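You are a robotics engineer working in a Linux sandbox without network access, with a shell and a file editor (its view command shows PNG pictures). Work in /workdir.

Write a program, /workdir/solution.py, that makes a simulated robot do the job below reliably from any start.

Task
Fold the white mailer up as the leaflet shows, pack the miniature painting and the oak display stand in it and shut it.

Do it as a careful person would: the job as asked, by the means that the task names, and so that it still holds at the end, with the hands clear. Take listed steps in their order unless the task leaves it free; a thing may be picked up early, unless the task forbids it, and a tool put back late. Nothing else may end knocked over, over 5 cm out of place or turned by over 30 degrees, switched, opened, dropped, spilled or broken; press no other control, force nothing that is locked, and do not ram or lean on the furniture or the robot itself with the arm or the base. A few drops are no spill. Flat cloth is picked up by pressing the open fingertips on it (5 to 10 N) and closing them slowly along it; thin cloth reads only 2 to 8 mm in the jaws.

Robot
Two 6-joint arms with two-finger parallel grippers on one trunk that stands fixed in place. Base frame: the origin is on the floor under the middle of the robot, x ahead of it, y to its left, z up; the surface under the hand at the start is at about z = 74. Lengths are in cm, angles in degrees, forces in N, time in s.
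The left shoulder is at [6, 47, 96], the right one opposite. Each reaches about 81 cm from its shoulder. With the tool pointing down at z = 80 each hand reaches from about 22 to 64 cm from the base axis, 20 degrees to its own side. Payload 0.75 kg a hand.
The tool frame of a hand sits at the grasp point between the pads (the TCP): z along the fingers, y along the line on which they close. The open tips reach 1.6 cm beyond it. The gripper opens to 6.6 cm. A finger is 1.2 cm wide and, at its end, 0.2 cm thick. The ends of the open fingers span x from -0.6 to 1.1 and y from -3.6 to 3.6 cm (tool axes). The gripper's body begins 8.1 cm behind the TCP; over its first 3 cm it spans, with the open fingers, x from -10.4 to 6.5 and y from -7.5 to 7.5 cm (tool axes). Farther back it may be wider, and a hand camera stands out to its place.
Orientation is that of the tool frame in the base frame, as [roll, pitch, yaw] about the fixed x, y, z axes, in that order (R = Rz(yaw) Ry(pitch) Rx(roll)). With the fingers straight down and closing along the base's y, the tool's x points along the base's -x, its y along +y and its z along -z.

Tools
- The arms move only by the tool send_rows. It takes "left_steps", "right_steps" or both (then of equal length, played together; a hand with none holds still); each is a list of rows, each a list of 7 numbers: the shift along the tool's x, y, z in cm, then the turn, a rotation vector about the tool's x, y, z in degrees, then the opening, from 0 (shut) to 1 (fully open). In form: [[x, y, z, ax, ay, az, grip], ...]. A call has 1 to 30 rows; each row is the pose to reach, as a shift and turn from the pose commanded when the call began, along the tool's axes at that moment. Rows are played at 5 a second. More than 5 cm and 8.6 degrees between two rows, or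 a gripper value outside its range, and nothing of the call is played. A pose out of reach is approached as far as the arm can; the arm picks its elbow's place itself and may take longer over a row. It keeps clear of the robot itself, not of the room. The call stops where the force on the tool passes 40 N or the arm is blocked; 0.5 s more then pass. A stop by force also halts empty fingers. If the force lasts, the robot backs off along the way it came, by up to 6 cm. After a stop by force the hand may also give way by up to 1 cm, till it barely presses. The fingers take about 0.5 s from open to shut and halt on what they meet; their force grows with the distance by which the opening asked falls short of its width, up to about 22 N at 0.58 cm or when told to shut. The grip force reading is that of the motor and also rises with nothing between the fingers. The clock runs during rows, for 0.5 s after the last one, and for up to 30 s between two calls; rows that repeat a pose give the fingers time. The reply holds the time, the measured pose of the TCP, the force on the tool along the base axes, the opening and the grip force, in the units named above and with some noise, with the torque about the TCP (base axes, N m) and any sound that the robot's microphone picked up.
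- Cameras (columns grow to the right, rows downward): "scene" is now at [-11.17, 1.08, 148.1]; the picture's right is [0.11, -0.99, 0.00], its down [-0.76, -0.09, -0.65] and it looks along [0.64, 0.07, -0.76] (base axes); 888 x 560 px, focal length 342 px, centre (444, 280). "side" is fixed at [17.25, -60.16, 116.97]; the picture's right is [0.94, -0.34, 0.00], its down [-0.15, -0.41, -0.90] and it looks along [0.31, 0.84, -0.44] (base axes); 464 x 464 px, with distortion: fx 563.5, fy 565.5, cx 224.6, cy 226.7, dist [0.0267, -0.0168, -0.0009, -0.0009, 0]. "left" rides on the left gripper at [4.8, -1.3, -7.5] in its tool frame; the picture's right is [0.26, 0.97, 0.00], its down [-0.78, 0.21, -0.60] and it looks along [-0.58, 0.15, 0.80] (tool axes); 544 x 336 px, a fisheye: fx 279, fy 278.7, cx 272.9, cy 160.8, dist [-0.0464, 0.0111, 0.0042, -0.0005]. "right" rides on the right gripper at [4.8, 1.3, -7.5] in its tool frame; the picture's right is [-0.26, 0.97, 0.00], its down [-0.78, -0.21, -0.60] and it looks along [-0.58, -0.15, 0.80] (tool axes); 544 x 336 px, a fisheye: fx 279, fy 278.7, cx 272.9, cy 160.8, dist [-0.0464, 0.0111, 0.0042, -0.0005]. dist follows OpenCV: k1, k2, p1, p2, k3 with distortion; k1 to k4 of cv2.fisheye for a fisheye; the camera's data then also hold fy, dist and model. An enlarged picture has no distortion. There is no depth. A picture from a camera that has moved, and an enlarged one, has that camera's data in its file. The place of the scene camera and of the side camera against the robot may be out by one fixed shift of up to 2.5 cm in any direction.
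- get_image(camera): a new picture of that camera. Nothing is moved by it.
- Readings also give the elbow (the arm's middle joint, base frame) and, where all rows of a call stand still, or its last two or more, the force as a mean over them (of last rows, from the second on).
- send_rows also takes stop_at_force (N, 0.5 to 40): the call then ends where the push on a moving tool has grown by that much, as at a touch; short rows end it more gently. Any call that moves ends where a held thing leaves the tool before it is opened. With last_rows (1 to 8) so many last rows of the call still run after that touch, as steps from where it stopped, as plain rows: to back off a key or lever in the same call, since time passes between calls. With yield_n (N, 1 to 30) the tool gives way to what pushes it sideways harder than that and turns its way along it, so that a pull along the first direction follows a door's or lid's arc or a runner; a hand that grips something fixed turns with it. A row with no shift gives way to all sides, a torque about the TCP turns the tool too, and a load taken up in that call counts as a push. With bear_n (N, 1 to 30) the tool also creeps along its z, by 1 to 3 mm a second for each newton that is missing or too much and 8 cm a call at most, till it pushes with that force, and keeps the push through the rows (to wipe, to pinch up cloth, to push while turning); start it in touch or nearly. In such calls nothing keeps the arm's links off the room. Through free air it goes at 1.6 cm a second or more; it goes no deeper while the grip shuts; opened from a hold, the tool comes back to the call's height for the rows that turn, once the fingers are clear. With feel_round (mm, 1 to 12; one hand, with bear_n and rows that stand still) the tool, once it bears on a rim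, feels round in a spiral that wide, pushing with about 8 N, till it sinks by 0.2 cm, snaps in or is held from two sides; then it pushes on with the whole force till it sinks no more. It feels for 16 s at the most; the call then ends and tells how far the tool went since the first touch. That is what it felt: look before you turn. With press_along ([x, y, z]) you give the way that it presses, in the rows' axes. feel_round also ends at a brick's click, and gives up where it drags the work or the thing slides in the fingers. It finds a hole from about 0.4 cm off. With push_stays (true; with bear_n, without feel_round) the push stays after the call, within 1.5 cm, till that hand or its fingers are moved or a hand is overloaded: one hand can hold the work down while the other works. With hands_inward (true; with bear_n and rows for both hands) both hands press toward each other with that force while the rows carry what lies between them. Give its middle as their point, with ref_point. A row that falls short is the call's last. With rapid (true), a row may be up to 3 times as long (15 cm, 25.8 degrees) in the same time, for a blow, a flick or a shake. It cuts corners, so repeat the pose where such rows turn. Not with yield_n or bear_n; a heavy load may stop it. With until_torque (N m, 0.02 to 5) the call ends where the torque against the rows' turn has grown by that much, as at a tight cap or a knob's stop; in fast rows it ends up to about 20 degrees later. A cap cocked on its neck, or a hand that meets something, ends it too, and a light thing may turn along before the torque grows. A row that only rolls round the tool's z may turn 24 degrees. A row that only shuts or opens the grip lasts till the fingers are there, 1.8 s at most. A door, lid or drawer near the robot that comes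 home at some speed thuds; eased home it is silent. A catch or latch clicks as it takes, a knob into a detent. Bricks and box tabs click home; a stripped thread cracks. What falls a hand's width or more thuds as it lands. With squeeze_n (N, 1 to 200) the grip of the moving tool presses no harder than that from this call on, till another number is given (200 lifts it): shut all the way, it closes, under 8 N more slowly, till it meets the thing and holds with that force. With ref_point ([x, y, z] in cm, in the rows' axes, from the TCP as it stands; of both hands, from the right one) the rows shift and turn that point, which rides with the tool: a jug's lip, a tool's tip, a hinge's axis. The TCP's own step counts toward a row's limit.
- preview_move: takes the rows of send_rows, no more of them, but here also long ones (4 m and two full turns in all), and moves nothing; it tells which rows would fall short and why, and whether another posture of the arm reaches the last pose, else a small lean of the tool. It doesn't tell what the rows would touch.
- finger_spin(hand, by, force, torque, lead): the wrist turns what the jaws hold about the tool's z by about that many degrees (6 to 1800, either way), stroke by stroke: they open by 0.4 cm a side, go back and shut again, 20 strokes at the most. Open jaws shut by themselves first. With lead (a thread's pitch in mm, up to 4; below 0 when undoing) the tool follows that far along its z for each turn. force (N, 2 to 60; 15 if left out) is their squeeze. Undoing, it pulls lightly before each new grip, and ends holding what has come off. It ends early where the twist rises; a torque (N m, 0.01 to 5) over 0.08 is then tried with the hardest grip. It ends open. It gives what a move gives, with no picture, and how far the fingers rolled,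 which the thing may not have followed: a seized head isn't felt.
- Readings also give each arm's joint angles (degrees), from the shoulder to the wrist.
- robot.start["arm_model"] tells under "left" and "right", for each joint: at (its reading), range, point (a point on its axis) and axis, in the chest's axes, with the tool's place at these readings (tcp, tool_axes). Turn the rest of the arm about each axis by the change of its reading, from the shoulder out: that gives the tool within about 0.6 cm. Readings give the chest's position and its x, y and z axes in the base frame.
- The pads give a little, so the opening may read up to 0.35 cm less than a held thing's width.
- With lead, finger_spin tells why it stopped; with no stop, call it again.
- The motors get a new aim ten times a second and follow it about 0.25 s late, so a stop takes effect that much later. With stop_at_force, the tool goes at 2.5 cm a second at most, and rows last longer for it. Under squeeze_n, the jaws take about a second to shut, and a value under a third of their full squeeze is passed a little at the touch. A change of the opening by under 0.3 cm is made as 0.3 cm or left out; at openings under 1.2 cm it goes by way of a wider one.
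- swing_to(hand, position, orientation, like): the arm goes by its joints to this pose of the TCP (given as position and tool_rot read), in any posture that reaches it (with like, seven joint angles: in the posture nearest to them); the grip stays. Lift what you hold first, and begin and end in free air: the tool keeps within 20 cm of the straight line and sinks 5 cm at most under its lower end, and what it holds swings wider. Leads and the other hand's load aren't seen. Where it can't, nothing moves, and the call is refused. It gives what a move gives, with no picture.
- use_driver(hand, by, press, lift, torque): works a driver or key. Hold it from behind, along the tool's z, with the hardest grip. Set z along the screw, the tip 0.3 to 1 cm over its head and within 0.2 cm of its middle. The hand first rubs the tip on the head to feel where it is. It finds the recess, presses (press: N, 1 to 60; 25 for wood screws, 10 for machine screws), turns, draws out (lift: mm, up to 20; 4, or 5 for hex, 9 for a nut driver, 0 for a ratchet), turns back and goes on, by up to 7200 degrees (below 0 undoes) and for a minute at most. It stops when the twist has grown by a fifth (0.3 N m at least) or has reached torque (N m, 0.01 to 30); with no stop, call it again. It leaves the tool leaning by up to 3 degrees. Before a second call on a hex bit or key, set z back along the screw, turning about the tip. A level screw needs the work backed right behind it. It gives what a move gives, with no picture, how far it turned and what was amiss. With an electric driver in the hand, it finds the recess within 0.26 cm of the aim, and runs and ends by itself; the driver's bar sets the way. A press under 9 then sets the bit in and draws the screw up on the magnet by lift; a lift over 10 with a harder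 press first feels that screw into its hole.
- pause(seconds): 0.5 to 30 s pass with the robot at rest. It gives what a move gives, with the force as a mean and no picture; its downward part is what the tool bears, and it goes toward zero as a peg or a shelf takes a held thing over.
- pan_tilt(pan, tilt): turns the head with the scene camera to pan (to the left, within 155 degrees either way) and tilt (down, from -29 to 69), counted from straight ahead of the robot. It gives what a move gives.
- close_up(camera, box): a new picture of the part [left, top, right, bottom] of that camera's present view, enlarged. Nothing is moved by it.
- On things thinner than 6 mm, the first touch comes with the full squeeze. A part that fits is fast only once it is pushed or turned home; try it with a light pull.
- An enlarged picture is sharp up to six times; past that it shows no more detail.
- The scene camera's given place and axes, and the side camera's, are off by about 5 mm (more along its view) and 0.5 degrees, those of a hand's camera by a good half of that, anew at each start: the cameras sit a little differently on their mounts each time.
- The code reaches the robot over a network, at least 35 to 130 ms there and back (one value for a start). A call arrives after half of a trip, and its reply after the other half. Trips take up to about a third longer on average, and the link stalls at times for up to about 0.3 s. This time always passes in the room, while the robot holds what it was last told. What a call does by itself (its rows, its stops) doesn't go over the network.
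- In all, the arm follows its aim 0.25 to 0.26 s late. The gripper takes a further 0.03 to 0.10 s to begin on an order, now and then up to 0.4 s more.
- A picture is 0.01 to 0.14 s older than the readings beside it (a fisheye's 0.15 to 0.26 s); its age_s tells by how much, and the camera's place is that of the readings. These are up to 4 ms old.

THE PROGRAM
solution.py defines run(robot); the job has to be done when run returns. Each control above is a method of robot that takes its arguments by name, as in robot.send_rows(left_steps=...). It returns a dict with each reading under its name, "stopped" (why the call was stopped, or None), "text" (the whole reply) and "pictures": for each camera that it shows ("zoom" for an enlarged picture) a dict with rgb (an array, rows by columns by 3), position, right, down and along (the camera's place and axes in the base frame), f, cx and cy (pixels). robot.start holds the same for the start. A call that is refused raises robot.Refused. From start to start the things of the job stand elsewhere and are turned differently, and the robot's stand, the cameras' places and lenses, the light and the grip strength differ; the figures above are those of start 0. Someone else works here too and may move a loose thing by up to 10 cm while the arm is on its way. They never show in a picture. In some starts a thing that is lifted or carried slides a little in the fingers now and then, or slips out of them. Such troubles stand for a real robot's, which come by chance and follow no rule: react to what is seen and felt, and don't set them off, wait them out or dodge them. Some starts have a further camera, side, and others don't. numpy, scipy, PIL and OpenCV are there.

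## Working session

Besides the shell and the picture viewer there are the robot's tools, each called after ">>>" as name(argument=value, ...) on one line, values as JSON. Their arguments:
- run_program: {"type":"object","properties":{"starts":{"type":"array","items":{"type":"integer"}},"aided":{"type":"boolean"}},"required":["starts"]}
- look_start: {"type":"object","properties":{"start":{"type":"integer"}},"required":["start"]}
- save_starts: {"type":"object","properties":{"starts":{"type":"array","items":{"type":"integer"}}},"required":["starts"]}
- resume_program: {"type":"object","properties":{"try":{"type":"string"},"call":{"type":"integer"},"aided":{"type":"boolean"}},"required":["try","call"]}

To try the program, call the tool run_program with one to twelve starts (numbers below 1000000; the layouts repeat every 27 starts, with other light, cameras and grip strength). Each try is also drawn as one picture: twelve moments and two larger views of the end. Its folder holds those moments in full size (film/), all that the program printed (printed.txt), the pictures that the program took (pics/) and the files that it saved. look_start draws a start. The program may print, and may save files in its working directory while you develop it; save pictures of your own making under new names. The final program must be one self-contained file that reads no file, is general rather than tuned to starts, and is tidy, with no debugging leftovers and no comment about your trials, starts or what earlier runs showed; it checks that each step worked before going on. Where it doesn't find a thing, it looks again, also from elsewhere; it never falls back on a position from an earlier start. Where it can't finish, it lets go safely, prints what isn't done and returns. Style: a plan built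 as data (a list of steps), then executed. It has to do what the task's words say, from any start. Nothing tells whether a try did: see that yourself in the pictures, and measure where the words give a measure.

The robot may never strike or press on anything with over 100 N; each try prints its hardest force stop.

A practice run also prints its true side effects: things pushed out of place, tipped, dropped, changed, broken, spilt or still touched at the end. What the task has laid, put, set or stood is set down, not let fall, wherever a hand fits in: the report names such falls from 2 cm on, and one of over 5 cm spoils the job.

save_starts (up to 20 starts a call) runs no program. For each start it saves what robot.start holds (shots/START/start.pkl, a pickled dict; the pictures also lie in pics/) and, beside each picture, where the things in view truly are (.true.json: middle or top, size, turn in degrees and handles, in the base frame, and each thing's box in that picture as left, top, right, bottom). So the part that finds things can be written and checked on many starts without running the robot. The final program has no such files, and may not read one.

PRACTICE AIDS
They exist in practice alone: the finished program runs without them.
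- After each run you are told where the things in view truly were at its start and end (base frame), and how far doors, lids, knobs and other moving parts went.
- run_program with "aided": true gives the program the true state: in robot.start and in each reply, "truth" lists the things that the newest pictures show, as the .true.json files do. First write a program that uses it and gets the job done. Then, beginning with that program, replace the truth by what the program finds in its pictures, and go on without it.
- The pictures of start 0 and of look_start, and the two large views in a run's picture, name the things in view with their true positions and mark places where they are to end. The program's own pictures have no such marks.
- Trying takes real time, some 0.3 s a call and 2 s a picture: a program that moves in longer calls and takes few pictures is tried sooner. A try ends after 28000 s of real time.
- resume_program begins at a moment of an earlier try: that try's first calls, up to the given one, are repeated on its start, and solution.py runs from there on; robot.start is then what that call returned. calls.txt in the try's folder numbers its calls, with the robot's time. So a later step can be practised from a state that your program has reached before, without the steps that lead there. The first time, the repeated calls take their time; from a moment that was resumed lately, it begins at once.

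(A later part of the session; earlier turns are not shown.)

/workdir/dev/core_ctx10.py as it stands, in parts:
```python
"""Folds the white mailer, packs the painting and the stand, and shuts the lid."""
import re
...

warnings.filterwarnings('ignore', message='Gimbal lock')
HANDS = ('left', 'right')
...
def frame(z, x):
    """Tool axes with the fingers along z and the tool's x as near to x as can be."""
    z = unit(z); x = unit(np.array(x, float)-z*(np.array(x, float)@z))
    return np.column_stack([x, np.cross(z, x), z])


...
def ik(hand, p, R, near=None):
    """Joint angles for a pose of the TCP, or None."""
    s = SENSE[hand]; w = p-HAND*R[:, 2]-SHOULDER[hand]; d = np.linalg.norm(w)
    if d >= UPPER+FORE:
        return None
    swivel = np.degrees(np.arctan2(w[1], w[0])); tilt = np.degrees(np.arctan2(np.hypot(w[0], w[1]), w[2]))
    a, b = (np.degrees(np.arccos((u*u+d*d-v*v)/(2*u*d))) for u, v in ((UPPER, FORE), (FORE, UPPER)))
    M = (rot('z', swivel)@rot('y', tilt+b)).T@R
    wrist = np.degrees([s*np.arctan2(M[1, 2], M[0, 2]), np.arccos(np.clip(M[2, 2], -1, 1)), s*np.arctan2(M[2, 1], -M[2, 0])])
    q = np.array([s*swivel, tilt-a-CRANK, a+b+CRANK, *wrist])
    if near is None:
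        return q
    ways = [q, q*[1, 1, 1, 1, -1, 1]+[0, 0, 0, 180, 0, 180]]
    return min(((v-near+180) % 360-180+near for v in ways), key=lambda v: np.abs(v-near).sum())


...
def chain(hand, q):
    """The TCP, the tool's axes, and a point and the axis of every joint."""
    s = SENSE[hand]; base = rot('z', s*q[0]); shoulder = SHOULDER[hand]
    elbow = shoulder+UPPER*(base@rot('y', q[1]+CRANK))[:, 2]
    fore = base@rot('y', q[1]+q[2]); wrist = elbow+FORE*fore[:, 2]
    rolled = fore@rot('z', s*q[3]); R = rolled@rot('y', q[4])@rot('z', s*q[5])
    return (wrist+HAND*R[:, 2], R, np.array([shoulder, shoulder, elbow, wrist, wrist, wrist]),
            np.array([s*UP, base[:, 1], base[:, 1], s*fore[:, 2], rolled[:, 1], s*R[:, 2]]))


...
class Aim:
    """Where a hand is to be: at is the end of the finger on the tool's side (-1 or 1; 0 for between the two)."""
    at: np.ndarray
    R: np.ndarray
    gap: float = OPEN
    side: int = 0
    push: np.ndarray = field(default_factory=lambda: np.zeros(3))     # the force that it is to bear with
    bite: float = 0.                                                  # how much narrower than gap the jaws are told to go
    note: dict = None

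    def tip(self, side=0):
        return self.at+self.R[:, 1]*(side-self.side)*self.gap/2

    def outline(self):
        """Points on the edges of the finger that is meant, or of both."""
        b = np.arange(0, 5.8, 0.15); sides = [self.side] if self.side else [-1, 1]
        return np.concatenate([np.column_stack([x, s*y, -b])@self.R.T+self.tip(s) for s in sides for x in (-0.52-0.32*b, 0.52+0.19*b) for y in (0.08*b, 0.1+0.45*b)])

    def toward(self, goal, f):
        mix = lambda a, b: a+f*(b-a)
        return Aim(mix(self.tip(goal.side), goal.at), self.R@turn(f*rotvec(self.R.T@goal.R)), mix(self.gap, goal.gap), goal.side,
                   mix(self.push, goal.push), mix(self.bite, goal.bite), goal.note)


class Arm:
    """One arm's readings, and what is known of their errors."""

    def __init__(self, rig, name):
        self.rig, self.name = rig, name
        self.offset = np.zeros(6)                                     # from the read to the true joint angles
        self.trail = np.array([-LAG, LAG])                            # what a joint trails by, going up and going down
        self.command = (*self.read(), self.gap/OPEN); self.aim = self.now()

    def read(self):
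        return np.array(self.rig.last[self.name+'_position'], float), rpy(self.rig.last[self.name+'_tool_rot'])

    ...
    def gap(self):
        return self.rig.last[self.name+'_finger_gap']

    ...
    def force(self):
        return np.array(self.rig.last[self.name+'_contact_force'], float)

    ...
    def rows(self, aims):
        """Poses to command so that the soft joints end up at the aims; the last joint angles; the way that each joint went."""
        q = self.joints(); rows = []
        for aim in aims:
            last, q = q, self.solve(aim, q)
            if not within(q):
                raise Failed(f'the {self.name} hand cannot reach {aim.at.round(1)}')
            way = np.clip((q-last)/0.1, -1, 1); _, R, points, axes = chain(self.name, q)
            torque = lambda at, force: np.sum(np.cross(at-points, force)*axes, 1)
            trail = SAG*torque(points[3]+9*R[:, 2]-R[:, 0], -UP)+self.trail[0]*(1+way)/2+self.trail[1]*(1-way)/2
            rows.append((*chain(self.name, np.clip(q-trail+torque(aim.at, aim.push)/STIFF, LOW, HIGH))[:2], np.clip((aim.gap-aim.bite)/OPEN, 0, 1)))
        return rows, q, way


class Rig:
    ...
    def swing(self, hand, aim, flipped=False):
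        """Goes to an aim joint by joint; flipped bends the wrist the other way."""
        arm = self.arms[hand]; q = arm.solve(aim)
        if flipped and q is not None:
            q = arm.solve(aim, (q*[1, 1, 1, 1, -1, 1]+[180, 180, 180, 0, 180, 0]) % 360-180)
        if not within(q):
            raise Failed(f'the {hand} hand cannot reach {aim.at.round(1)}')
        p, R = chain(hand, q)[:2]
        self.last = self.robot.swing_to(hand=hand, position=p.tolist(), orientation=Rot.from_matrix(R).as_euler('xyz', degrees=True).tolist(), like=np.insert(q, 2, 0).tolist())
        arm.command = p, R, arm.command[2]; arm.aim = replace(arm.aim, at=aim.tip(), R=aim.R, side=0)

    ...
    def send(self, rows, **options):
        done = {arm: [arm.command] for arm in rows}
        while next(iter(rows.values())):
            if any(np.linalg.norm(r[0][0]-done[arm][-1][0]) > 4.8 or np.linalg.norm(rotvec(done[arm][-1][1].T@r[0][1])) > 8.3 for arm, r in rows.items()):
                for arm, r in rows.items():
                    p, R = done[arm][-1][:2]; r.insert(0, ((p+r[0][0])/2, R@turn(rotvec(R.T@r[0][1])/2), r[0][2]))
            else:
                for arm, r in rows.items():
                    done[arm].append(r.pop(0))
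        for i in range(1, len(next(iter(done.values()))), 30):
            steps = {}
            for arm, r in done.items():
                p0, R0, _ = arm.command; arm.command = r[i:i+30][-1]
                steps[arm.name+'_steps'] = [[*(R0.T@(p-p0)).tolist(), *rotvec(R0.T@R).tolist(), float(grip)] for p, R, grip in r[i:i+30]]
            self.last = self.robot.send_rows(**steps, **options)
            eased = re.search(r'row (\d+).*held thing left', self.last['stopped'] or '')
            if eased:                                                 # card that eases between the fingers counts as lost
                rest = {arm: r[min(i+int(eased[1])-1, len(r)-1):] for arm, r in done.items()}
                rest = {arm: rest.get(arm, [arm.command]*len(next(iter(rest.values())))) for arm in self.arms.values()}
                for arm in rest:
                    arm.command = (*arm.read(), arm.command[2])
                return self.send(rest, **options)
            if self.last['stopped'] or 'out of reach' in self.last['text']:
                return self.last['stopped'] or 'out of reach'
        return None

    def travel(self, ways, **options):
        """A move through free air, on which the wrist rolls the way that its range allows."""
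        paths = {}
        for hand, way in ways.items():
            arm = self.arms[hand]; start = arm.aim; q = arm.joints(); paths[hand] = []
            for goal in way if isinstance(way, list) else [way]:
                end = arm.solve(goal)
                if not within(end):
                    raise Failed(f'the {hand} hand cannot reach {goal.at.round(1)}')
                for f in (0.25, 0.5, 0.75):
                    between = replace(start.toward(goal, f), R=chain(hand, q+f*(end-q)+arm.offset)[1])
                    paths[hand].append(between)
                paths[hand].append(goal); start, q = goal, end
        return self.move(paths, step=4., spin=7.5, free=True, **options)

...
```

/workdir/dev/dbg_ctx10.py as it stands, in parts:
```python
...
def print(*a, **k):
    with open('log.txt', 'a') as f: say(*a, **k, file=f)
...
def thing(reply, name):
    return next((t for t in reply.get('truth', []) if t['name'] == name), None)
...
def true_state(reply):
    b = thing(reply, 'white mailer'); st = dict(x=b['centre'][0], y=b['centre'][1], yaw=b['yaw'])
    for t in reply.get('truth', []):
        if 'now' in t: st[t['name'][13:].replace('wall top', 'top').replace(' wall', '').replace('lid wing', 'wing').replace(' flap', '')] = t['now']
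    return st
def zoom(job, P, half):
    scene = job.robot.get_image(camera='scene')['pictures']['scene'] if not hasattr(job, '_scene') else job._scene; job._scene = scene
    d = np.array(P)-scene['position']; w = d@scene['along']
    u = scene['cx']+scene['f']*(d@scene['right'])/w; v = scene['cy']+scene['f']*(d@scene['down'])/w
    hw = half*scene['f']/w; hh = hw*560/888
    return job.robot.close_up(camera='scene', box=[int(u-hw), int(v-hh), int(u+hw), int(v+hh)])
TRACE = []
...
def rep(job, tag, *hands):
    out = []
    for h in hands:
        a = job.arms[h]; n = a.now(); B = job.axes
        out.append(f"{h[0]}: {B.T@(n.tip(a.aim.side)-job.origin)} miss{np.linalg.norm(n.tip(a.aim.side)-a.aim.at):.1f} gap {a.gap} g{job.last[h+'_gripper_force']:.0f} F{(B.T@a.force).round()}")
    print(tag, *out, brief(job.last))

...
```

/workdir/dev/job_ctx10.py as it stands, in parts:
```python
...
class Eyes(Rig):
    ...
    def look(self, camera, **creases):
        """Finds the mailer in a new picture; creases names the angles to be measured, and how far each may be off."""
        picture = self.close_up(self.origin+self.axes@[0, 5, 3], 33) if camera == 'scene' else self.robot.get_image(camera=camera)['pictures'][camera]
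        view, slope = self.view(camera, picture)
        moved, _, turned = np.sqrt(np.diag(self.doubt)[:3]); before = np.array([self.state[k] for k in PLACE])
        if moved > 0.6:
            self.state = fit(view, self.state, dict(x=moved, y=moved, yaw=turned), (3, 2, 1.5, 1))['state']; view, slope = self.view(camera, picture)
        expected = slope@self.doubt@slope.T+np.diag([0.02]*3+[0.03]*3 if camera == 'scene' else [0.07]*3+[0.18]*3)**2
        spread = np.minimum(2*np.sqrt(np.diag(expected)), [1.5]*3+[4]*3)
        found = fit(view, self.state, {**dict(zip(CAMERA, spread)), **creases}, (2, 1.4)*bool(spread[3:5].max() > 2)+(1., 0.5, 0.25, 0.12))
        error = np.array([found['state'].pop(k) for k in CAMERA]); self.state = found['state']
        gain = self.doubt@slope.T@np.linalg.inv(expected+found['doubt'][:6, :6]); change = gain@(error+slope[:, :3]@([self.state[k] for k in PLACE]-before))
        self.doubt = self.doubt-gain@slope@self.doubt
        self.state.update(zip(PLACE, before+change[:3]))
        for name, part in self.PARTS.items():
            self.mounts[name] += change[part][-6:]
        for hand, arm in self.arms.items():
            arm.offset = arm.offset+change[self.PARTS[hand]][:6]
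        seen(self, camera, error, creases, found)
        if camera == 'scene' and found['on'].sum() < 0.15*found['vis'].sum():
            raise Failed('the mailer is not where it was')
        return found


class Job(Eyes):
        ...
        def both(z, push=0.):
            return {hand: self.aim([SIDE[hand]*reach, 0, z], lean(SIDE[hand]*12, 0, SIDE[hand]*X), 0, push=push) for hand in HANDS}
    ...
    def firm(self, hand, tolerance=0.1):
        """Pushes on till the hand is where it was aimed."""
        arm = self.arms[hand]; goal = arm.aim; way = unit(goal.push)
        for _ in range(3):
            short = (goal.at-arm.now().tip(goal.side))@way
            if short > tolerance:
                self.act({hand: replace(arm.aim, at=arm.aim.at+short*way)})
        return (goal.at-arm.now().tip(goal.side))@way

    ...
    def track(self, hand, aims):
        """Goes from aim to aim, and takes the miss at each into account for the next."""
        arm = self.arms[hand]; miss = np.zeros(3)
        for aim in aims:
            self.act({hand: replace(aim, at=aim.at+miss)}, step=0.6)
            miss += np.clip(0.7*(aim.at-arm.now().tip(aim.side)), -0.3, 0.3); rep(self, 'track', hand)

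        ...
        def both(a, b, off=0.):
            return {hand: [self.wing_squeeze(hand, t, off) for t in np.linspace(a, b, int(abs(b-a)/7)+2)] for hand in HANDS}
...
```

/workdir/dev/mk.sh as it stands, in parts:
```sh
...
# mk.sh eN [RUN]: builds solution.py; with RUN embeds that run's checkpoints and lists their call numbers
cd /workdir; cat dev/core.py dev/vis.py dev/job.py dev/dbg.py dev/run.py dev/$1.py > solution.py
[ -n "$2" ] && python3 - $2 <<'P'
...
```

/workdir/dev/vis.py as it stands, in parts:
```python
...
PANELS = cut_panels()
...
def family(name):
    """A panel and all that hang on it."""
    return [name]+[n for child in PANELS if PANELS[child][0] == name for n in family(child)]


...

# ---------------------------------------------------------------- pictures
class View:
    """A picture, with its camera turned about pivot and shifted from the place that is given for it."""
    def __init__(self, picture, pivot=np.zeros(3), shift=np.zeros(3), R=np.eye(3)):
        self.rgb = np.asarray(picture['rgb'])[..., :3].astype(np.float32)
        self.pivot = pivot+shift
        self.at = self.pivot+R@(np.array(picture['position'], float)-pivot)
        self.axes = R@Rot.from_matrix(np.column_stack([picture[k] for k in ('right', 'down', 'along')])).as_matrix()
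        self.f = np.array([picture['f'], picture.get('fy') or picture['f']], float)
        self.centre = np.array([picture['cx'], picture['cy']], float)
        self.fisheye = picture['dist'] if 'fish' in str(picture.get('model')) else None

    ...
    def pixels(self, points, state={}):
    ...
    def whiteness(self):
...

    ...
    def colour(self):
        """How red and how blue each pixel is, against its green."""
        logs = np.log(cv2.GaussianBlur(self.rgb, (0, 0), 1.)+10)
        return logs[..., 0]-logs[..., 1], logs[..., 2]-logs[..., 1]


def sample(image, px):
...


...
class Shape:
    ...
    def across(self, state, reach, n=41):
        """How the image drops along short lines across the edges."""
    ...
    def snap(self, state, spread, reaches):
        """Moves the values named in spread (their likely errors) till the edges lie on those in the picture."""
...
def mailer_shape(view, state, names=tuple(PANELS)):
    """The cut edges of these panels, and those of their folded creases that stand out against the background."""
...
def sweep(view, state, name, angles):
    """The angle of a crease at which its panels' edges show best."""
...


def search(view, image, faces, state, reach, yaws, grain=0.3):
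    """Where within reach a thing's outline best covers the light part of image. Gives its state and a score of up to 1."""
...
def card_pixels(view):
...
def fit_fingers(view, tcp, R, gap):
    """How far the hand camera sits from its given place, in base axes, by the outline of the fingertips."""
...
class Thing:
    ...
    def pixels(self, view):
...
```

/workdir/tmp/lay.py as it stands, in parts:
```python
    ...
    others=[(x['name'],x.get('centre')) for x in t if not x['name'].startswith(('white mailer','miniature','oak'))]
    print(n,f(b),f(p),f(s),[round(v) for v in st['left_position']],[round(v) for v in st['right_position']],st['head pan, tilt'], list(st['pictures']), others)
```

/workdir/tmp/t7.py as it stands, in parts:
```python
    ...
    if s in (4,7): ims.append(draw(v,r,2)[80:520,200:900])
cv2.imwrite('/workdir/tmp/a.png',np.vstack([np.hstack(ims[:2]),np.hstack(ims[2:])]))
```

```bash
cd /workdir; cat > dev/core.py <<'E'
"""Folds the white mailer as its leaflet shows, packs the painting and the stand, and shuts the lid.

Card springs back, so each crease is bent past its goal and held there for a while. The mailer is tracked as a model of hinged
panels whose edges are laid on the pictures; the same fits tell the errors of the cameras and of the arms' joints.
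The mailer's frame has its origin on the table under the middle of its floor, X to the right and Y toward the lid.
"""
import re
import warnings
from dataclasses import dataclass, field, replace
from itertools import product
from typing import Callable

import cv2
import numpy as np
from scipy.spatial.transform import Rotation as Rot

warnings.filterwarnings('ignore', message='Gimbal lock')
HANDS = ('left', 'right')
SIDE = {'left': -1, 'right': 1}
OTHER = {'left': 'right', 'right': 'left'}
TABLE = 74.0
X, Y, UP = np.eye(3)
PLACE = ('x', 'y', 'yaw')
CAMERA = ('cam x', 'cam y', 'cam z', 'cam rx', 'cam ry', 'cam rz')


class Failed(Exception):
    """A move or a look that did not work out."""


# ---------------------------------------------------------------- geometry
def sind(a):
    return np.sin(np.radians(a))


def cosd(a):
    return np.cos(np.radians(a))


def unit(v):
    return np.array(v, float)/np.linalg.norm(v)


def rot(axis, deg):
    c, s = cosd(deg), sind(deg)
    return np.array({'x': [[1, 0, 0], [0, c, -s], [0, s, c]], 'y': [[c, 0, s], [0, 1, 0], [-s, 0, c]], 'z': [[c, -s, 0], [s, c, 0], [0, 0, 1]]}[axis])


def rotvec(R):
    return np.degrees(Rot.from_matrix(R).as_rotvec())


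def turn(v):
    return Rot.from_rotvec(np.radians(v)).as_matrix()


def blend(A, B, f):
    return A@turn(f*rotvec(A.T@B))


def frame(z, x):
    """Tool axes with the fingers along z and the tool's x as near to x as can be."""
    z = unit(z)
    x = unit(np.array(x, float)-z*(np.array(x, float)@z))
    return np.column_stack([x, np.cross(z, x), z])


def pose(s, outward, backward, spin):
    """Tool axes, in the mailer's frame, for a hand that leans to side s and to the lid; spin turns the tool's x from that side to the lid."""
    z = unit([-s*np.tan(np.radians(outward)), -np.tan(np.radians(backward)), -1])
    return turn(np.degrees(np.arccos(-z[2]))*unit(np.cross(-UP, z)+1e-9))@frame(-UP, [s*cosd(spin), sind(spin), 0])


# ---------------------------------------------------------------- the arms
SHOULDER = {'left': np.array([6., 47, 96]), 'right': np.array([6., -47, 96])}
UPPER, FORE, HAND, CRANK = 30.594, 30.0, 19.97, 11.31
LOW, HIGH = np.array([-175, -104, 13, -174, -104, -174.]), np.array([175, 69.7, 177, 174, 125, 174.])
LAG = np.array([0.17, 1.0, 0.45, 0.2, 0.27, 0.25])            # degrees that friction holds each joint back
SAG = np.array([0, 0.025, 0.015, 0.09, 0.07, 0])              # degrees per cm of the hand's lever
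STIFF = np.array([250, 300, 780, 100, 400, 30.])              # N cm per degree
TIP = np.array([0.33, 0, 1.62])                               # between the fingers' ends, in the tool frame
OPEN = 6.6
BODY = np.array([*product((-3.2, 3.2), (-7.5, 7.5), (-7.2, -10.2)), *product((-10.4, 6.5), (-2.5, 2.5), (-9.4, -14)),
                 *product((-3, 3), (-3, 3), (-23,))])         # corners of the hand, in the tool frame
FURNITURE = np.array([[(-99, -99, 0), (17, 99, 83.3)], [(-99, -99, 0), (99, -36, 91)], [(-99, 61, 0), (99, 99, 200)],
                      [(63, -10, 0), (99, 32, 100)], [(-99, -99, 0), (99, 99, TABLE)]])     # own plate, counter, wall, leaflet, table


def ik(hand, p, R, near=None):
    """Joint angles for a pose of the TCP, or None."""
    s, w = SIDE[hand], p-HAND*R[:, 2]-SHOULDER[hand]
    d = np.linalg.norm(w)
    if d >= UPPER+FORE:
        return None
    swivel, tilt = np.degrees([np.arctan2(w[1], w[0]), np.arctan2(np.hypot(w[0], w[1]), w[2])])
    a, b = (np.degrees(np.arccos((u*u+d*d-v*v)/(2*u*d))) for u, v in ((UPPER, FORE), (FORE, UPPER)))
    M = (rot('z', swivel)@rot('y', tilt+b)).T@R
    wrist = np.degrees([s*np.arctan2(M[1, 2], M[0, 2]), np.arccos(np.clip(M[2, 2], -1, 1)), s*np.arctan2(M[2, 1], -M[2, 0])])
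    q = np.array([s*swivel, tilt-a-CRANK, a+b+CRANK, *wrist])
    if near is None:
        return q
    return min(((v-near+180) % 360-180+near for v in (q, flip(q))), key=lambda v: np.abs(v-near).sum())


def flip(q):
    """The same pose with the wrist bent the other way."""
    return (q*[1, 1, 1, 1, -1, 1]+[180, 180, 180, 0, 180, 0]) % 360-180


def within(q):
    return q is not None and bool(np.all(q >= LOW) and np.all(q <= HIGH))


def chain(hand, q):
    """The TCP, the tool's axes, and a point and the axis of every joint."""
    s, shoulder = SIDE[hand], SHOULDER[hand]
    base = rot('z', s*q[0])
    fore = base@rot('y', q[1]+q[2])
    rolled = fore@rot('z', s*q[3])
    R = rolled@rot('y', q[4])@rot('z', s*q[5])
    elbow = shoulder+UPPER*(base@rot('y', q[1]+CRANK))[:, 2]
    wrist = elbow+FORE*fore[:, 2]
    return (wrist+HAND*R[:, 2], R, np.array([shoulder, shoulder, elbow, wrist, wrist, wrist]),
            np.array([s*UP, base[:, 1], base[:, 1], s*fore[:, 2], rolled[:, 1], s*R[:, 2]]))


@dataclass
class Aim:
    """Where a hand is to be: at is the end of the finger on the tool's side (-1 or 1; 0 for between the two)."""
    at: np.ndarray
    R: np.ndarray
    gap: float = OPEN
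    side: int = 0
    push: np.ndarray = field(default_factory=lambda: np.zeros(3))     # the force that it is to bear with
    bite: float = 0.                                                  # how much narrower than gap the jaws are told to go

    def tip(self, side=0):
        return self.at+self.R[:, 1]*(side-self.side)*self.gap/2

    def shifted(self, by, **changes):
        return replace(self, at=self.at+by, **changes)

    def eased(self, **changes):
        return replace(self, push=np.zeros(3), **changes)

    def outline(self):
        """Points on the edges of the finger that is meant, or of both."""
        b = np.arange(0, 5.8, 0.15)
        return np.concatenate([np.column_stack([x, s*y, -b])@self.R.T+self.tip(s) for s in ([self.side] if self.side else [-1, 1])
                               for x in (-0.52-0.32*b, 0.52+0.19*b) for y in (0.08*b, 0.1+0.45*b)])

    def toward(self, goal, f):
        at, gap, push, bite = (a+f*(b-a) for a, b in ((self.tip(goal.side), goal.at), (self.gap, goal.gap), (self.push, goal.push), (self.bite, goal.bite)))
        return Aim(at, blend(self.R, goal.R, f), gap, goal.side, push, bite)


class Arm:
    """One arm's readings, and what is known of their errors."""

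    def __init__(self, rig, name):
        self.rig, self.name = rig, name
        self.offset = np.zeros(6)                                     # from the read to the true joint angles
        self.trail = np.array([-LAG, LAG])                            # what a joint trails by, going up and going down
        self.command, self.aim = (*self.read(), self.gap/OPEN), self.now()

    def reading(self, what):
        return np.array(self.rig.last[f'{self.name}_{what}'], float)

    def read(self):
        return self.reading('position'), Rot.from_euler('xyz', self.reading('tool_rot'), degrees=True).as_matrix()

    @property
    def gap(self):
        return float(self.reading('finger_gap'))

    @property
    def squeeze(self):
        return float(self.reading('gripper_force'))

    def joints(self):
        raw = np.delete(self.reading('joint angles'), 2)
        q = ik(self.name, *self.read(), raw)
        return raw if q is None or np.abs(q-raw).max() > 1.5 else q

    def now(self):
        p, R = chain(self.name, self.joints()+self.offset)[:2]
        return Aim(p+R@TIP, R, self.gap)

    def miss(self, aim):
        return aim.at-self.now().tip(aim.side)

    def solve(self, aim, near=None):
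        q = ik(self.name, aim.tip()-aim.R@TIP, aim.R, near)
        return None if q is None else q-self.offset

    def reach(self, aim, near=None):
        q = self.solve(aim, near)
        if not within(q):
            raise Failed(f'the {self.name} hand cannot reach {aim.at.round(1)}')
        return q

    def cramp(self, aim):
        """0 for an easy pose; more the nearer it is to the end of a joint's range or to the furniture."""
        q = self.solve(aim)
        if not within(q):
            return np.inf
        body = (aim.tip()+(BODY-TIP)@aim.R.T)[:, None]
        clear = np.maximum(FURNITURE[:, 0]-body, body-FURNITURE[:, 1]).max(2).min(0)
        room = np.array([*np.minimum(q-LOW, HIGH-q)/15, (q[2]-CRANK)/50, q[4]/25, *clear/3.5])
        return np.sum(np.clip(1-room, 0, None)**2)

    def row(self, aim, q, way):
        """The pose and grip to command so that the soft joints, going this way, end up at q."""
        _, R, points, axes = chain(self.name, q)
        weight, load = (np.sum(np.cross(at-points, force)*axes, 1) for at, force in ((points[3]+9*R[:, 2]-R[:, 0], -UP), (aim.at, aim.push)))
        trail = SAG*weight+self.trail[0]*(1+way)/2+self.trail[1]*(1-way)/2
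        return (*chain(self.name, np.clip(q-trail+load/STIFF, LOW, HIGH))[:2], np.clip((aim.gap-aim.bite)/OPEN, 0, 1))

    def rows(self, aims):
        """The rows for some aims, the joint angles at the last, and the way that each joint goes there."""
        q, rows = self.joints(), []
        for aim in aims:
            last, q = q, self.reach(aim, q)
            way = np.clip((q-last)/0.1, -1, 1)
            rows.append(self.row(aim, q, way))
        return rows, q, way


class Rig:
    """Moves the two arms."""

    def __init__(self, robot):
        self.robot, self.last, self.clicks = robot, robot.start, 0
        self.arms = {name: Arm(self, name) for name in HANDS}

    def call(self, control, **arguments):
        try:
            reply = getattr(self.robot, control)(**arguments)
        except self.robot.Refused as refusal:
            raise Failed(f'{control} was refused: {refusal}') from None
        if 'left_position' in reply:
            self.last = reply
            self.clicks += reply['text'].count('click')
        return reply

    def wait(self, seconds):
        self.call('pause', seconds=seconds)

    def swing_joints(self, arm, p, R, like):
        self.call('swing_to', hand=arm.name, position=p.tolist(), orientation=Rot.from_matrix(R).as_euler('xyz', degrees=True).tolist(),
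                  like=np.insert(like, 2, 0).tolist())
        arm.command = p, R, arm.command[2]

    def swing(self, hand, aim, flipped=False):
        """Goes to an aim joint by joint; flipped bends the wrist the other way."""
        arm = self.arms[hand]
        q = arm.reach(aim)
        if flipped:
            q = arm.reach(aim, flip(q))
        self.swing_joints(arm, *arm.row(aim, q, 0)[:2], q)
        arm.aim = arm.aim.eased(at=aim.tip(), R=aim.R, side=0)
        if self.last['stopped']:
            self.halt(self.last['stopped'])

    def anchor(self):
        """A stop, or a high force, puts the measured pose in place of the commanded one: this commands it anew."""
        for arm in self.arms.values():
            try:
                self.swing_joints(arm, *arm.command[:2], arm.joints())
            except Failed:
                arm.command = (*arm.read(), arm.command[2])

    def halt(self, why):
        for arm in self.arms.values():
            arm.aim = replace(arm.now(), bite=arm.aim.bite)
            arm.command = arm.row(arm.aim, arm.joints(), 0)
        self.anchor()
        raise Failed(why)

    def send(self, rows, **options):
        """Plays each arm's rows, with further ones between any that lie too far apart."""
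        done = {arm: [arm.command] for arm in rows}
        while next(iter(rows.values())):
            if any(np.linalg.norm(r[0][0]-done[arm][-1][0]) > 4.8 or np.linalg.norm(rotvec(done[arm][-1][1].T@r[0][1])) > 8.3
                   for arm, r in rows.items()):
                for arm, r in rows.items():
                    p, R, _ = done[arm][-1]
                    r.insert(0, ((p+r[0][0])/2, blend(R, r[0][1], 0.5), r[0][2]))
            else:
                for arm, r in rows.items():
                    done[arm].append(r.pop(0))
        first, end = 1, len(next(iter(done.values())))
        while first < end:
            last, steps = min(first+30, end), {}
            for arm, r in done.items():
                p0, R0, _ = arm.command
                steps[arm.name+'_steps'] = [[*((p-p0)@R0).tolist(), *rotvec(R0.T@R).tolist(), float(grip)] for p, R, grip in r[first:last]]
            stopped = self.call('send_rows', **steps, **options)['stopped']
            slack = re.search(r'row (\d+).*held thing left', stopped or '')      # card that eases between the fingers counts as such
            if slack:
                last = min(first+int(slack[1]), last)
            elif stopped or 'out of reach' in self.last['text']:
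                self.halt(stopped or 'a pose is out of reach')
            for arm, r in done.items():
                arm.command = r[last-1]
            if slack or any(np.linalg.norm(arm.reading('contact_force')) > 38 for arm in self.arms.values()):
                self.anchor()
            first = last

    def move(self, ways, step=2., spin=5., hold=0, free=False, **options):
        """Takes each hand named in ways through its aims, in step with the other. A free move also shows how the joints trail."""
        ways = {self.arms[hand]: way if isinstance(way, list) else [way] for hand, way in ways.items()}
        aims = {arm: [arm.aim] for arm in ways}
        for i in range(max(map(len, ways.values()))):
            legs = {arm: (aims[arm][-1], way[min(i, len(way)-1)]) for arm, way in ways.items()}
            n = int(np.ceil(max(max(np.linalg.norm(b.at-a.tip(b.side))/step, np.linalg.norm(rotvec(a.R.T@b.R))/spin,
                                    np.linalg.norm(b.push-a.push)/10, abs(b.side*(b.gap-a.gap))/0.6, 0.1) for a, b in legs.values())))
            for arm, (a, b) in legs.items():
                aims[arm] += [a.toward(b, (k+1)/n) for k in range(n)]
        plans, before = {arm: arm.rows(aims[arm][1:]) for arm in ways}, {arm: arm.joints() for arm in ways}
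        self.send({arm: rows+rows[-1:]*hold for arm, (rows, _, _) in plans.items()}, **options)
        for arm, (_, q, way) in plans.items():
            arm.aim = aims[arm][-1]
            for j in np.nonzero(free & (np.abs(way) == 1) & (np.abs(arm.joints()-before[arm]) > 0.3))[0]:
                arm.trail[int(way[j] < 0), j] += 0.4*np.clip(arm.joints()[j]-q[j], -0.5, 0.5)

    def travel(self, ways, **options):
        """A move through free air, on which the wrist rolls the way that its range allows."""
        paths = {hand: [] for hand in ways}
        for hand, way in ways.items():
            arm = self.arms[hand]
            start, q = arm.aim, arm.joints()
            for goal in way if isinstance(way, list) else [way]:
                end = arm.reach(goal)
                paths[hand] += [replace(start.toward(goal, f), R=chain(hand, q+f*(end-q)+arm.offset)[1]) for f in (0.25, 0.5, 0.75)]+[goal]
                start, q = goal, end
        self.move(paths, step=4., spin=7.5, free=True, **options)

    def track(self, hand, aims):
        """Goes from aim to aim, and takes the miss at each into account for the next."""
        miss = np.zeros(3)
        for aim in aims:
            self.move({hand: aim.shifted(miss)}, step=0.6)
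            miss += np.clip(0.7*self.arms[hand].miss(aim), -0.3, 0.3)

    def firm(self, hand):
        """Pushes on till the hand is where it was aimed."""
        arm = self.arms[hand]
        goal, way = arm.aim, unit(arm.aim.push)
        for _ in range(3):
            if arm.miss(goal)@way > 0.1:
                self.move({hand: arm.aim.shifted(min(arm.miss(goal)@way, 0.6)*way)})
E
cat > dev/eyes.py <<'E'


# ---------------------------------------------------------------- looking
RANGE = {'front': 96, 'back': 96, 'lid': 94, 'outer': 92, 'top': 100}       # how far a crease can stand folded, if not 120


class Eyes(Rig):
    """Learns the mailer's place and the errors of arms and cameras from every picture and touch, by a Kalman filter.

    Its values are the mailer's x, y and yaw; each arm's six joint offsets and its camera's shift and turn; the scene camera's shift and turn."""
    PARTS = {'left': slice(3, 15), 'right': slice(15, 27), 'scene': slice(27, 33)}
    MIDDLE = np.array([36, 14, TABLE])

    def __init__(self, robot):
        super().__init__(robot)
        self.state, self.scene = {}, None
        self.mounts = {camera: np.zeros(6) for camera in self.PARTS}
        self.doubt = np.diag(np.square([0, 0, 0]+[0.8, 0.8, 0.8, 2.5, 0.8, 3, 0.08, 0.08, 0.1, 0.35, 0.35, 0.35]*2+[1.3, 1.3, 2, 0.6, 0.6, 0.6]))
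        self.random = np.random.default_rng(0)

    @property
    def axes(self):
        return rot('z', self.state['yaw'])

    @property
    def origin(self):
        return np.array([self.state['x'], self.state['y'], TABLE])

    def disturbed(self, moved, turned):
        self.doubt += np.diag(np.square([moved, moved, turned]+([0.03]*6+[0]*6)*2+[0]*6))

    def learn(self, slope, miss, noise):
        gain = self.doubt@slope.T@np.linalg.inv(slope@self.doubt@slope.T+noise)
        change = gain@miss
        self.doubt = self.doubt-gain@slope@self.doubt
        self.state.update({k: self.state[k]+c for k, c in zip(PLACE, change)})
        for camera, part in self.PARTS.items():
            self.mounts[camera] += change[part][-6:]
        for hand, arm in self.arms.items():
            arm.offset = arm.offset+change[self.PARTS[hand]][:6]

    def touched(self, hand, height):
        """The finger that the hand is aimed by rests on something this high above the table."""
        arm = self.arms[hand]
        now = arm.now()
        finger = replace(now, at=now.tip(arm.aim.side), side=arm.aim.side)
        _, _, points, axes = chain(hand, arm.joints()+arm.offset)
        slope = np.zeros((1, len(self.doubt)))
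        slope[0, self.PARTS[hand]][:6] = np.radians(np.cross(axes, finger.at-points))[:, 2]
        self.learn(slope, np.clip([TABLE+height-finger.outline()[:, 2].min()], -0.6, 0.6), 0.07**2)

    def picture(self, camera, at=None, half=33):
        """A hand's picture, taken at rest; or the scene camera's, enlarged about a point."""
        if camera != 'scene':
            self.wait(0.5)
            return self.call('get_image', camera=camera)['pictures'][camera]
        at = self.origin+self.axes@[0, 5, 3] if at is None else at
        (u, v), wide = View(self.scene).pixels(at), half*self.scene['f']/np.linalg.norm(at-self.scene['position'])
        rows, columns = np.shape(self.scene['rgb'])[:2]
        box = np.clip([u-wide, v-0.63*wide, u+wide, v+0.63*wide], 0, [columns, rows]*2)
        return self.call('close_up', camera='scene', box=[int(k) for k in box])['pictures']['zoom']

    def view(self, camera, picture):
        """The picture as from the camera's true place, and how that place, against the mailer, depends on the filter's values."""
        slope, mount = np.zeros((6, len(self.doubt))), self.mounts[camera]
        if camera == 'scene':
            view = View(picture, self.MIDDLE, mount[:3], turn(mount[3:]))
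            slope[:, self.PARTS[camera]] = np.eye(6)
        else:
            arm = self.arms[camera]
            (p0, R0), (p, R, points, axes) = arm.read(), chain(camera, arm.joints()+arm.offset)
            view = View(picture, p0+R0@TIP, p-p0+(R-R0)@TIP+R@mount[:3], R@turn(mount[3:])@R0.T)
            slope[:, self.PARTS[camera]] = np.block([[np.radians(np.cross(axes, view.pivot-points)).T, R, 0*R], [axes.T, 0*R, R]])
        if self.state:
            slope[0, 0] = slope[1, 1] = slope[5, 2] = -1
            slope[:3, 2] = np.radians(np.cross(view.pivot-self.origin, UP))
        return view, slope

    def find_mount(self, hand):
        """Measures where the hand's camera sits, by the fingers in its picture."""
        view, arm = View(self.picture(hand)), self.arms[hand]
        p, R = arm.read()
        found = fit_fingers(view, p, R, arm.gap)
        return [found.state[k] for k in CAMERA[:3]]@R, found.hits

    def look(self, camera, creases={}, picture=None):
        """Lays the mailer on a picture, and tells if it was there. creases names the angles to be measured, and how far each may be off."""
        view, slope = self.view(camera, picture or self.picture(camera))
        noise = np.diag(np.square([0.02]*3+[0.03]*3 if camera == 'scene' else [0.07]*3+[0.18]*3))
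        expected = slope@self.doubt@slope.T+noise
        spread = np.minimum(2*np.sqrt(np.diag(expected)), [1.5]*3+[4]*3)
        shape, fits = mailer_shape(view, self.state), []
        for guess in [np.zeros(6), *self.random.multivariate_normal(np.zeros(6), expected, 20 if spread[3:5].max() > 2 else 2)]:
            reaches = (2, 1.4)*bool(spread[3:5].max() > 2)+(1., 0.5, 0.25, 0.12)
            fits.append(shape.snap({**self.state, **dict(zip(CAMERA, guess))}, {**dict(zip(CAMERA, spread)), **creases}, reaches))
            if fits[-1].share > 0.55:
                break
        found = max(fits, key=lambda f: f.hits)
        if found.hits < 35 or found.share < 0.22:
            return False
        error = np.array([found.state.pop(k) for k in CAMERA])
        self.state = found.state
        self.learn(slope, error, noise+found.doubt[:6, :6])
        return True

    def confirm(self, hand, creases={}):
        """A last look before a hand touches the mailer."""
        self.disturbed(0.3, 1)
        if not (self.look(hand, creases) or self.look('scene', creases)):
            raise Failed('the mailer is not where it was')

    def measure(self, creases):
        """Finds the mailer near where it was left, with these creases at any angle."""
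        picture = self.picture('scene')
        view, state = self.view('scene', picture)[0], self.state
        still = [n for n in PANELS if not any(n in family(crease) for crease in creases)]
        state = mailer_shape(view, state, still).snap(state, dict(x=1., y=1., yaw=4.), (2, 1.4, 1, 0.5, 0.3)).state
        for name in creases:
            state[name] = sweep(view, state, name, np.arange(-4, RANGE.get(name.split()[-1], 120), 1.5))
        before, self.state = self.state, state
        self.disturbed(1, 4)
        loose = {name: 3 for name in ('front', 'back', 'lid') if state.get('front' if name == 'front' else 'back', 0) > 10}
        if self.look('scene', {**loose, **dict.fromkeys(creases, 5)}, picture):
            return True
        self.state = before
        return False

    def search_mailer(self):
        view = self.view('scene', self.picture('scene', self.MIDDLE+[4, 0, 0], 58))[0]
        image = card_pixels(view)
        state, _ = search(view, image, mailer_faces, {**self.state, 'x': self.MIDDLE[0], 'y': self.MIDDLE[1]}, 25, np.arange(-180, 180, 5.), 0.5)
        self.state, _ = search(view, image, mailer_faces, state, 4, state['yaw']+np.arange(-6, 7, 2))
        self.disturbed(3, 8)

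    def spot(self, thing, camera, near=None):
        """Where a thing lies, or None. It is sought on the whole table, or near a state."""
        view = self.view(camera, self.picture(camera, self.MIDDLE+[4, 0, 0], 58))[0]
        state, score = search(view, thing.pixels(view), thing.faces, near or dict(x=42, y=16), 12 if near else 46, np.arange(0, 180, 10.))
        if score > 0.4:
            state, _ = search(view, thing.pixels(view), thing.faces, state, 3, state['yaw']+np.arange(-9, 10, 3), 0.15)
            return thing.shape(view).snap(state, dict(x=0.5, y=0.5, yaw=4), (0.8, 0.4, 0.25, 0.15)).state
E
cat > dev/tools.py <<'E'
import json, glob, os, pickle
for _n in ('core', 'vis', 'eyes'): exec(open(f'/workdir/dev/{_n}.py').read())
def load(png):
    d = json.load(open(png[:-4]+'.json')); d['rgb'] = cv2.imread(png)[..., ::-1].copy(); return d
def draw(shape, state, scale=1.5, reach=0.12):
    view = shape.view; px, _, _, _, drop, shown = shape.across(state, reach)
    im = cv2.resize(view.rgb[..., ::-1].astype(np.uint8), None, fx=scale, fy=scale, interpolation=cv2.INTER_CUBIC)
    for p, on, vis in zip(px, drop.max(1) > 0.12, shown):
        if vis: cv2.circle(im, tuple(int(v) for v in (p*scale-0.5)*16), 22, (0, 200, 0) if on else (0, 0, 255), -1, cv2.LINE_AA, 4)
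    return im
def true_state(things):
    st = {}
    for t in things:
        if t['name'] == 'white mailer': st.update(x=t['centre'][0], y=t['centre'][1], yaw=t['yaw'])
        if 'now' in t: st[t['name'][13:].replace('wall top', 'top').replace(' wall', '').replace('lid wing', 'wing').replace(' flap', '')] = t['now']
    return st
def grid(ims, cols, w):
    ims = [cv2.resize(i, (w, int(w*ims[0].shape[0]/ims[0].shape[1])), interpolation=cv2.INTER_AREA) for i in ims]
    while len(ims) % cols: ims.append(ims[0]*0)
    cv2.imwrite('/workdir/tmp/a.png', np.vstack([np.hstack(ims[i:i+cols]) for i in range(0, len(ims), cols)]))
E
cat > tmp/t20.py <<'E'
# start pictures: mailer search and item search with the plain scene picture
exec(open('/workdir/dev/tools.py').read()); import time
np.set_printoptions(precision=2, suppress=True, linewidth=200)
TH = [Thing('miniature painting', (10, 5, 1.8), 0.2, 'left', (), ()), Thing('oak display stand', (7, 4.2, 1.7), -0.6, 'right', (), ())]
for n in range(27):
    if n == 14: continue
    v = View(load(f'/workdir/shots/{n}/pics/000_scene.png')); T = json.load(open(f'/workdir/shots/{n}/pics/000_scene.true.json'))['things']; ts = true_state(T); t0 = time.time()
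    im = card_pixels(v); st, sc = search(v, im, mailer_faces, dict(x=36, y=14), 25, np.arange(-180, 180, 5.), 0.5); st, sc = search(v, im, mailer_faces, st, 4, st['yaw']+np.arange(-6, 7, 2))
    out = f"{n} mailer {np.array([st[k]-ts[k] for k in PLACE])} {sc:.2f} |"
    for th in TH:
        t = next(x for x in T if x['name'] == th.name); s, sc = search(v, th.pixels(v), th.faces, dict(x=42, y=16), 46, np.arange(0, 180, 10.))
        f = th.shape(v).snap(s, dict(x=.5, y=.5, yaw=4), (.8, .4, .25, .15)); s = f.state
        out += f" {np.array([s['x']-t['centre'][0], s['y']-t['centre'][1], (s['yaw']-t['yaw']+90)%180-90])} {sc:.2f} {f.share:.2f} |"
    red, blue = v.colour(); px = v.pixels(np.array([[ts['x'], ts['y'], 74.3], [ts['x']+3, ts['y']+5, 74.3]]))[None]
    print(out, 'card', sample(red, px)[0], f'{time.time()-t0:.1f}s')
E
python3 tmp/t20.py
```

```text
0 mailer [  5.   -8.6 123. ] 0.50 | [-1.23  1.35  1.12] 0.74 0.49 | [-0.91  0.87  0.27] 0.74 0.45 | card [0.04 0.04] 0.4s
1 mailer [ 1.3  0.4 -1. ] 0.49 | [ 1.59  0.49 -0.69] 0.76 0.36 | [ 1.55  0.09 -1.08] 0.81 0.77 | card [0.06 0.05] 0.4s
2 mailer [-0.1  1.3  0. ] 0.68 | [-0.58  1.94  2.36] 0.71 0.44 | [-0.57  0.31  8.48] 0.76 0.21 | card [-0.01 -0.01] 0.4s
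3 mailer [ 1.6  1.1 -1. ] 0.53 | [2.24 1.5  3.8 ] 0.71 0.44 | [2.13 0.2  3.54] 0.82 0.49 | card [0.04 0.04] 0.4s
4 mailer [ 2.1 -0.1  1. ] 0.50 | [ 1.66  0.15 -4.75] 0.74 0.30 | [ 2.24 -0.75  0.23] 0.75 0.40 | card [0.03 0.02] 0.4s
5 mailer [ 1.7  0.8 -1. ] 0.61 | [1.03 1.37 0.56] 0.65 0.49 | [ 1.13 -0.33 -1.67] 0.73 0.35 | card [-0.    0.01] 0.4s
6 mailer [1.4 0.2 0. ] 0.53 | [ 1.96  0.89 -5.71] 0.69 0.40 | [ 0.6  -0.15 -1.61] 0.76 0.74 | card [0.01 0.01] 0.4s
7 mailer [-0.1  1.   1. ] 0.55 | [-0.75  1.21 -0.84] 0.66 0.63 | [-0.79  0.13  0.26] 0.83 0.83 | card [0.01 0.02] 0.4s
8 mailer [  6.8   1.7 145. ] 0.32 | [ 1.78  2.48 -0.46] 0.77 0.36 | [1.69 0.43 0.27] 0.80 0.39 | card [0.04 0.05] 0.4s
9 mailer [3.3 2.4 2. ] 0.51 | [ 2.76  3.32 -0.57] 0.76 0.35 | [ 2.57  0.28 -0.71] 0.80 0.48 | card [0.03 0.03] 0.4s
10 mailer [-0.4  1.7  1. ] 0.57 | [-0.77  1.75  4.19] 0.68 0.36 | [-0.32  0.65  3.54] 0.83 0.46 | card [0.06 0.06] 0.4s
11 mailer [  3.6  -5.6 281. ] 0.29 | [-0.16  1.29 -1.28] 0.74 0.34 | [ 0.1  -0.58 -2.21] 0.82 0.56 | card [0.06 0.06] 0.4s
12 mailer [1.  1.3 1. ] 0.55 | [ 0.6   1.71 -1.77] 0.77 0.37 | [0.53 0.31 0.62] 0.76 0.44 | card [0.02 0.02] 0.4s
13 mailer [  8.6   8.8 267. ] 0.49 | [ 0.63  0.9  -0.56] 0.66 0.44 | [ 0.35 -0.27  3.43] 0.78 0.37 | card [0.   0.01] 0.5s
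15 mailer [ 1.1 -0.1  1. ] 0.57 | [ 0.42  0.43 -1.61] 0.70 0.43 | [ 0.47 -1.13  2.34] 0.79 0.42 | card [0.03 0.03] 0.4s
16 mailer [ 0.9  0.4 -1. ] 0.38 | [0.9  0.5  4.08] 0.73 0.33 | [1.13 0.06 1.69] 0.78 0.60 | card [0.05 0.05] 0.5s
17 mailer [2.3 1.9 6. ] 0.46 | [ 0.66  2.22 -0.6 ] 0.77 0.35 | [ 0.55  0.68 -0.37] 0.80 0.55 | card [0.04 0.04] 0.4s
18 mailer [  9.6  -3.8 272. ] 0.43 | [0.16 1.18 0.93] 0.69 0.44 | [-0.15  0.62  0.2 ] 0.82 0.90 | card [0.04 0.04] 0.4s
19 mailer [2.2 0.9 2. ] 0.46 | [1.45 1.4  1.69] 0.70 0.50 | [1.87 0.38 0.1 ] 0.69 0.42 | card [0.02 0.02] 0.4s
20 mailer [ 1.9  1.3 -1. ] 0.64 | [ 2.25  2.22 -3.32] 0.65 0.25 | [ 1.07 -0.21 -0.88] 0.75 0.74 | card [-0.04 -0.04] 0.4s
21 mailer [1. 1. 1.] 0.53 | [0.25 1.8  0.34] 0.67 0.61 | [ 0.37  0.58 -0.16] 0.84 0.43 | card [0.01 0.01] 0.4s
22 mailer [2.8 1.6 0. ] 0.54 | [ 2.44  2.36 -0.27] 0.70 0.33 | [ 2.46 -0.05  2.68] 0.85 0.48 | card [0.03 0.03] 0.4s
23 mailer [ 8.5 -6.7 86. ] 0.30 | [-0.34 -0.15 -0.41] 0.78 0.50 | [-0.35 -0.41  0.38] 0.83 0.83 | card [0.04 0.06] 0.4s
24 mailer [1.  0.6 2. ] 0.66 | [0.48 1.   1.21] 0.72 0.40 | [ 0.84 -0.06 10.19] 0.70 0.24 | card [0.   0.01] 0.4s
25 mailer [-1.4  0.9  0. ] 0.53 | [-0.93  1.2   3.  ] 0.66 0.35 | [-1.13  0.08 -0.32] 0.80 0.62 | card [ 0. -0.] 0.4s
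26 mailer [1.9 2.5 0. ] 0.49 | [ 1.5   2.38 -0.39] 0.65 0.34 | [ 2.38  0.66 -1.98] 0.78 0.27 | card [-0.01 -0.01] 0.4s
```

```bash
cd /workdir; cat > tmp/t21.py <<'E'
exec(open('/workdir/dev/tools.py').read())
ims=[]
for n in (0,8,13,23):
    v = View(load(f'/workdir/shots/{n}/pics/000_scene.png')); im=card_pixels(v)
    ims += [v.rgb[100:450,150:700,::-1].astype(np.uint8), cv2.cvtColor((im[100:450,150:700]*255).astype(np.uint8),cv2.COLOR_GRAY2BGR)]
grid(ims,4,380)
E
python3 tmp/t21.py
```

```text
(no output)
```

View /workdir/tmp/a.png

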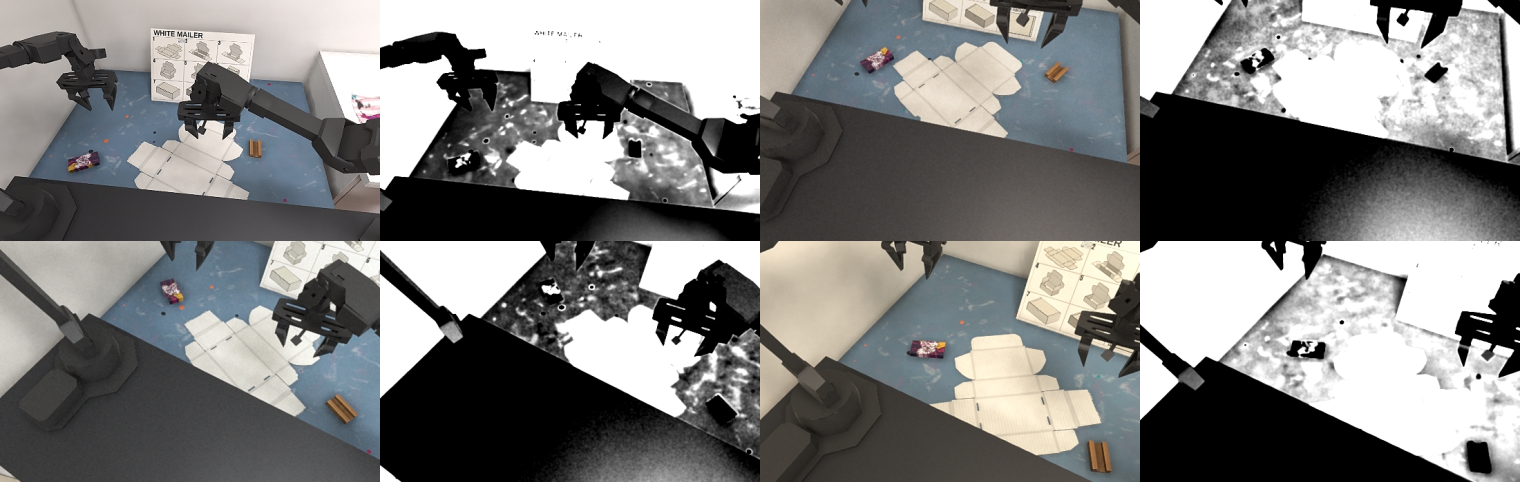

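```bash
cd /workdir; python3 - <<'E'
s=open('dev/vis.py').read()
s=s.replace('''        """How red and how blue each pixel is, against its green."""
        logs = np.log(cv2.GaussianBlur(self.rgb, (0, 0), 1.)+10)
        return logs[..., 0]-logs[..., 1], logs[..., 2]-logs[..., 1]
''','''        """How much redder and bluer than the blue table each pixel is, against its green."""
        logs = np.log(cv2.GaussianBlur(self.rgb, (0, 0), 1.)+10)
        tint = logs[..., [0, 2]]-logs[..., 1:2]
        cool = (tint[..., 1]-tint[..., 0])*(self.rgb[..., 2] > 60)
        return np.moveaxis(tint-np.median(tint[cool > np.percentile(cool, 96)-0.12], axis=0), -1, 0)
''')
open('dev/vis.py','w').write(s)
E
cat > tmp/t22.py <<'E'
exec(open('/workdir/dev/tools.py').read())
np.set_printoptions(precision=2, suppress=True, linewidth=200)
R={}
for n in range(27):
    if n == 14: continue
    for cam in ('scene','left','right'):
        v = View(load(f'/workdir/shots/{n}/pics/000_{cam}.png')); T = json.load(open(f'/workdir/shots/{n}/pics/000_{cam}.true.json'))['things']; red,blue=v.colour()
        for t in T:
            if t['name'] in ('white mailer','miniature painting','oak display stand') and 'box' in t:
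                l,tp,r,b=t['box']; w,h=(r-l)//4,(b-tp)//4
                if min(w,h)<3 or l<2 or tp<2 or r>v.rgb.shape[1]-2 or b>v.rgb.shape[0]-2: continue
                sl=np.s_[tp+h:b-h,l+w:r-w]; m=v.rgb[sl].max(2)>45
                if m.mean()>0.7: R.setdefault((t['name'],cam=='scene'),[]).append([*np.percentile(red[sl][m],[15,50,85]),*np.percentile(blue[sl][m],[15,50,85]),np.median(v.whiteness()[sl][m])])
for k,v in R.items(): print(k,len(v)); print(np.percentile(v,[0,20,50,80,100],axis=0))
E
python3 tmp/t22.py
```

```text
('white mailer', True) 26
[[  0.16   0.17   0.18  -0.18  -0.17  -0.17 154.1 ]
 [  0.18   0.19   0.19  -0.17  -0.17  -0.17 169.12]
 [  0.19   0.19   0.19  -0.17  -0.17  -0.16 190.17]
 [  0.19   0.19   0.19  -0.17  -0.16  -0.16 201.93]
 [  0.19   0.2    0.2   -0.15  -0.15  -0.14 214.32]]
('miniature painting', True) 26
[[  0.21   0.3    0.43  -0.42  -0.09  -0.02  86.31]
 [  0.24   0.32   0.46  -0.17  -0.07   0.05  94.6 ]
 [  0.26   0.32   0.48  -0.1   -0.06   0.09 118.66]
 [  0.27   0.33   0.5   -0.1   -0.06   0.12 129.78]
 [  0.28   0.34   0.59  -0.08  -0.04   0.17 148.44]]
('oak display stand', True) 26
[[ 0.42  0.45  0.46 -0.6  -0.53 -0.49 31.86]
 [ 0.44  0.47  0.48 -0.56 -0.51 -0.48 40.62]
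 [ 0.45  0.47  0.5  -0.53 -0.5  -0.45 46.54]
 [ 0.46  0.48  0.5  -0.51 -0.48 -0.44 50.67]
 [ 0.46  0.5   0.53 -0.48 -0.44 -0.38 57.2 ]]
('miniature painting', False) 15
[[  0.15   0.18   0.27  -0.78  -0.59  -0.07  49.42]
 [  0.23   0.31   0.44  -0.14  -0.08   0.02  88.03]
 [  0.25   0.32   0.46  -0.11  -0.07   0.08 109.28]
 [  0.26   0.32   0.48  -0.1   -0.06   0.1  132.76]
 [  0.31   0.41   0.52  -0.06   0.01   0.17 150.28]]
('oak display stand', False) 20
[[ 0.33  0.42  0.44 -0.55 -0.51 -0.48 41.82]
 [ 0.39  0.44  0.45 -0.53 -0.48 -0.45 47.48]
 [ 0.43  0.45  0.47 -0.51 -0.47 -0.42 54.21]
 [ 0.44  0.46  0.48 -0.47 -0.43 -0.34 60.66]
 [ 0.45  0.46  0.49 -0.42 -0.38 -0.24 68.69]]
```

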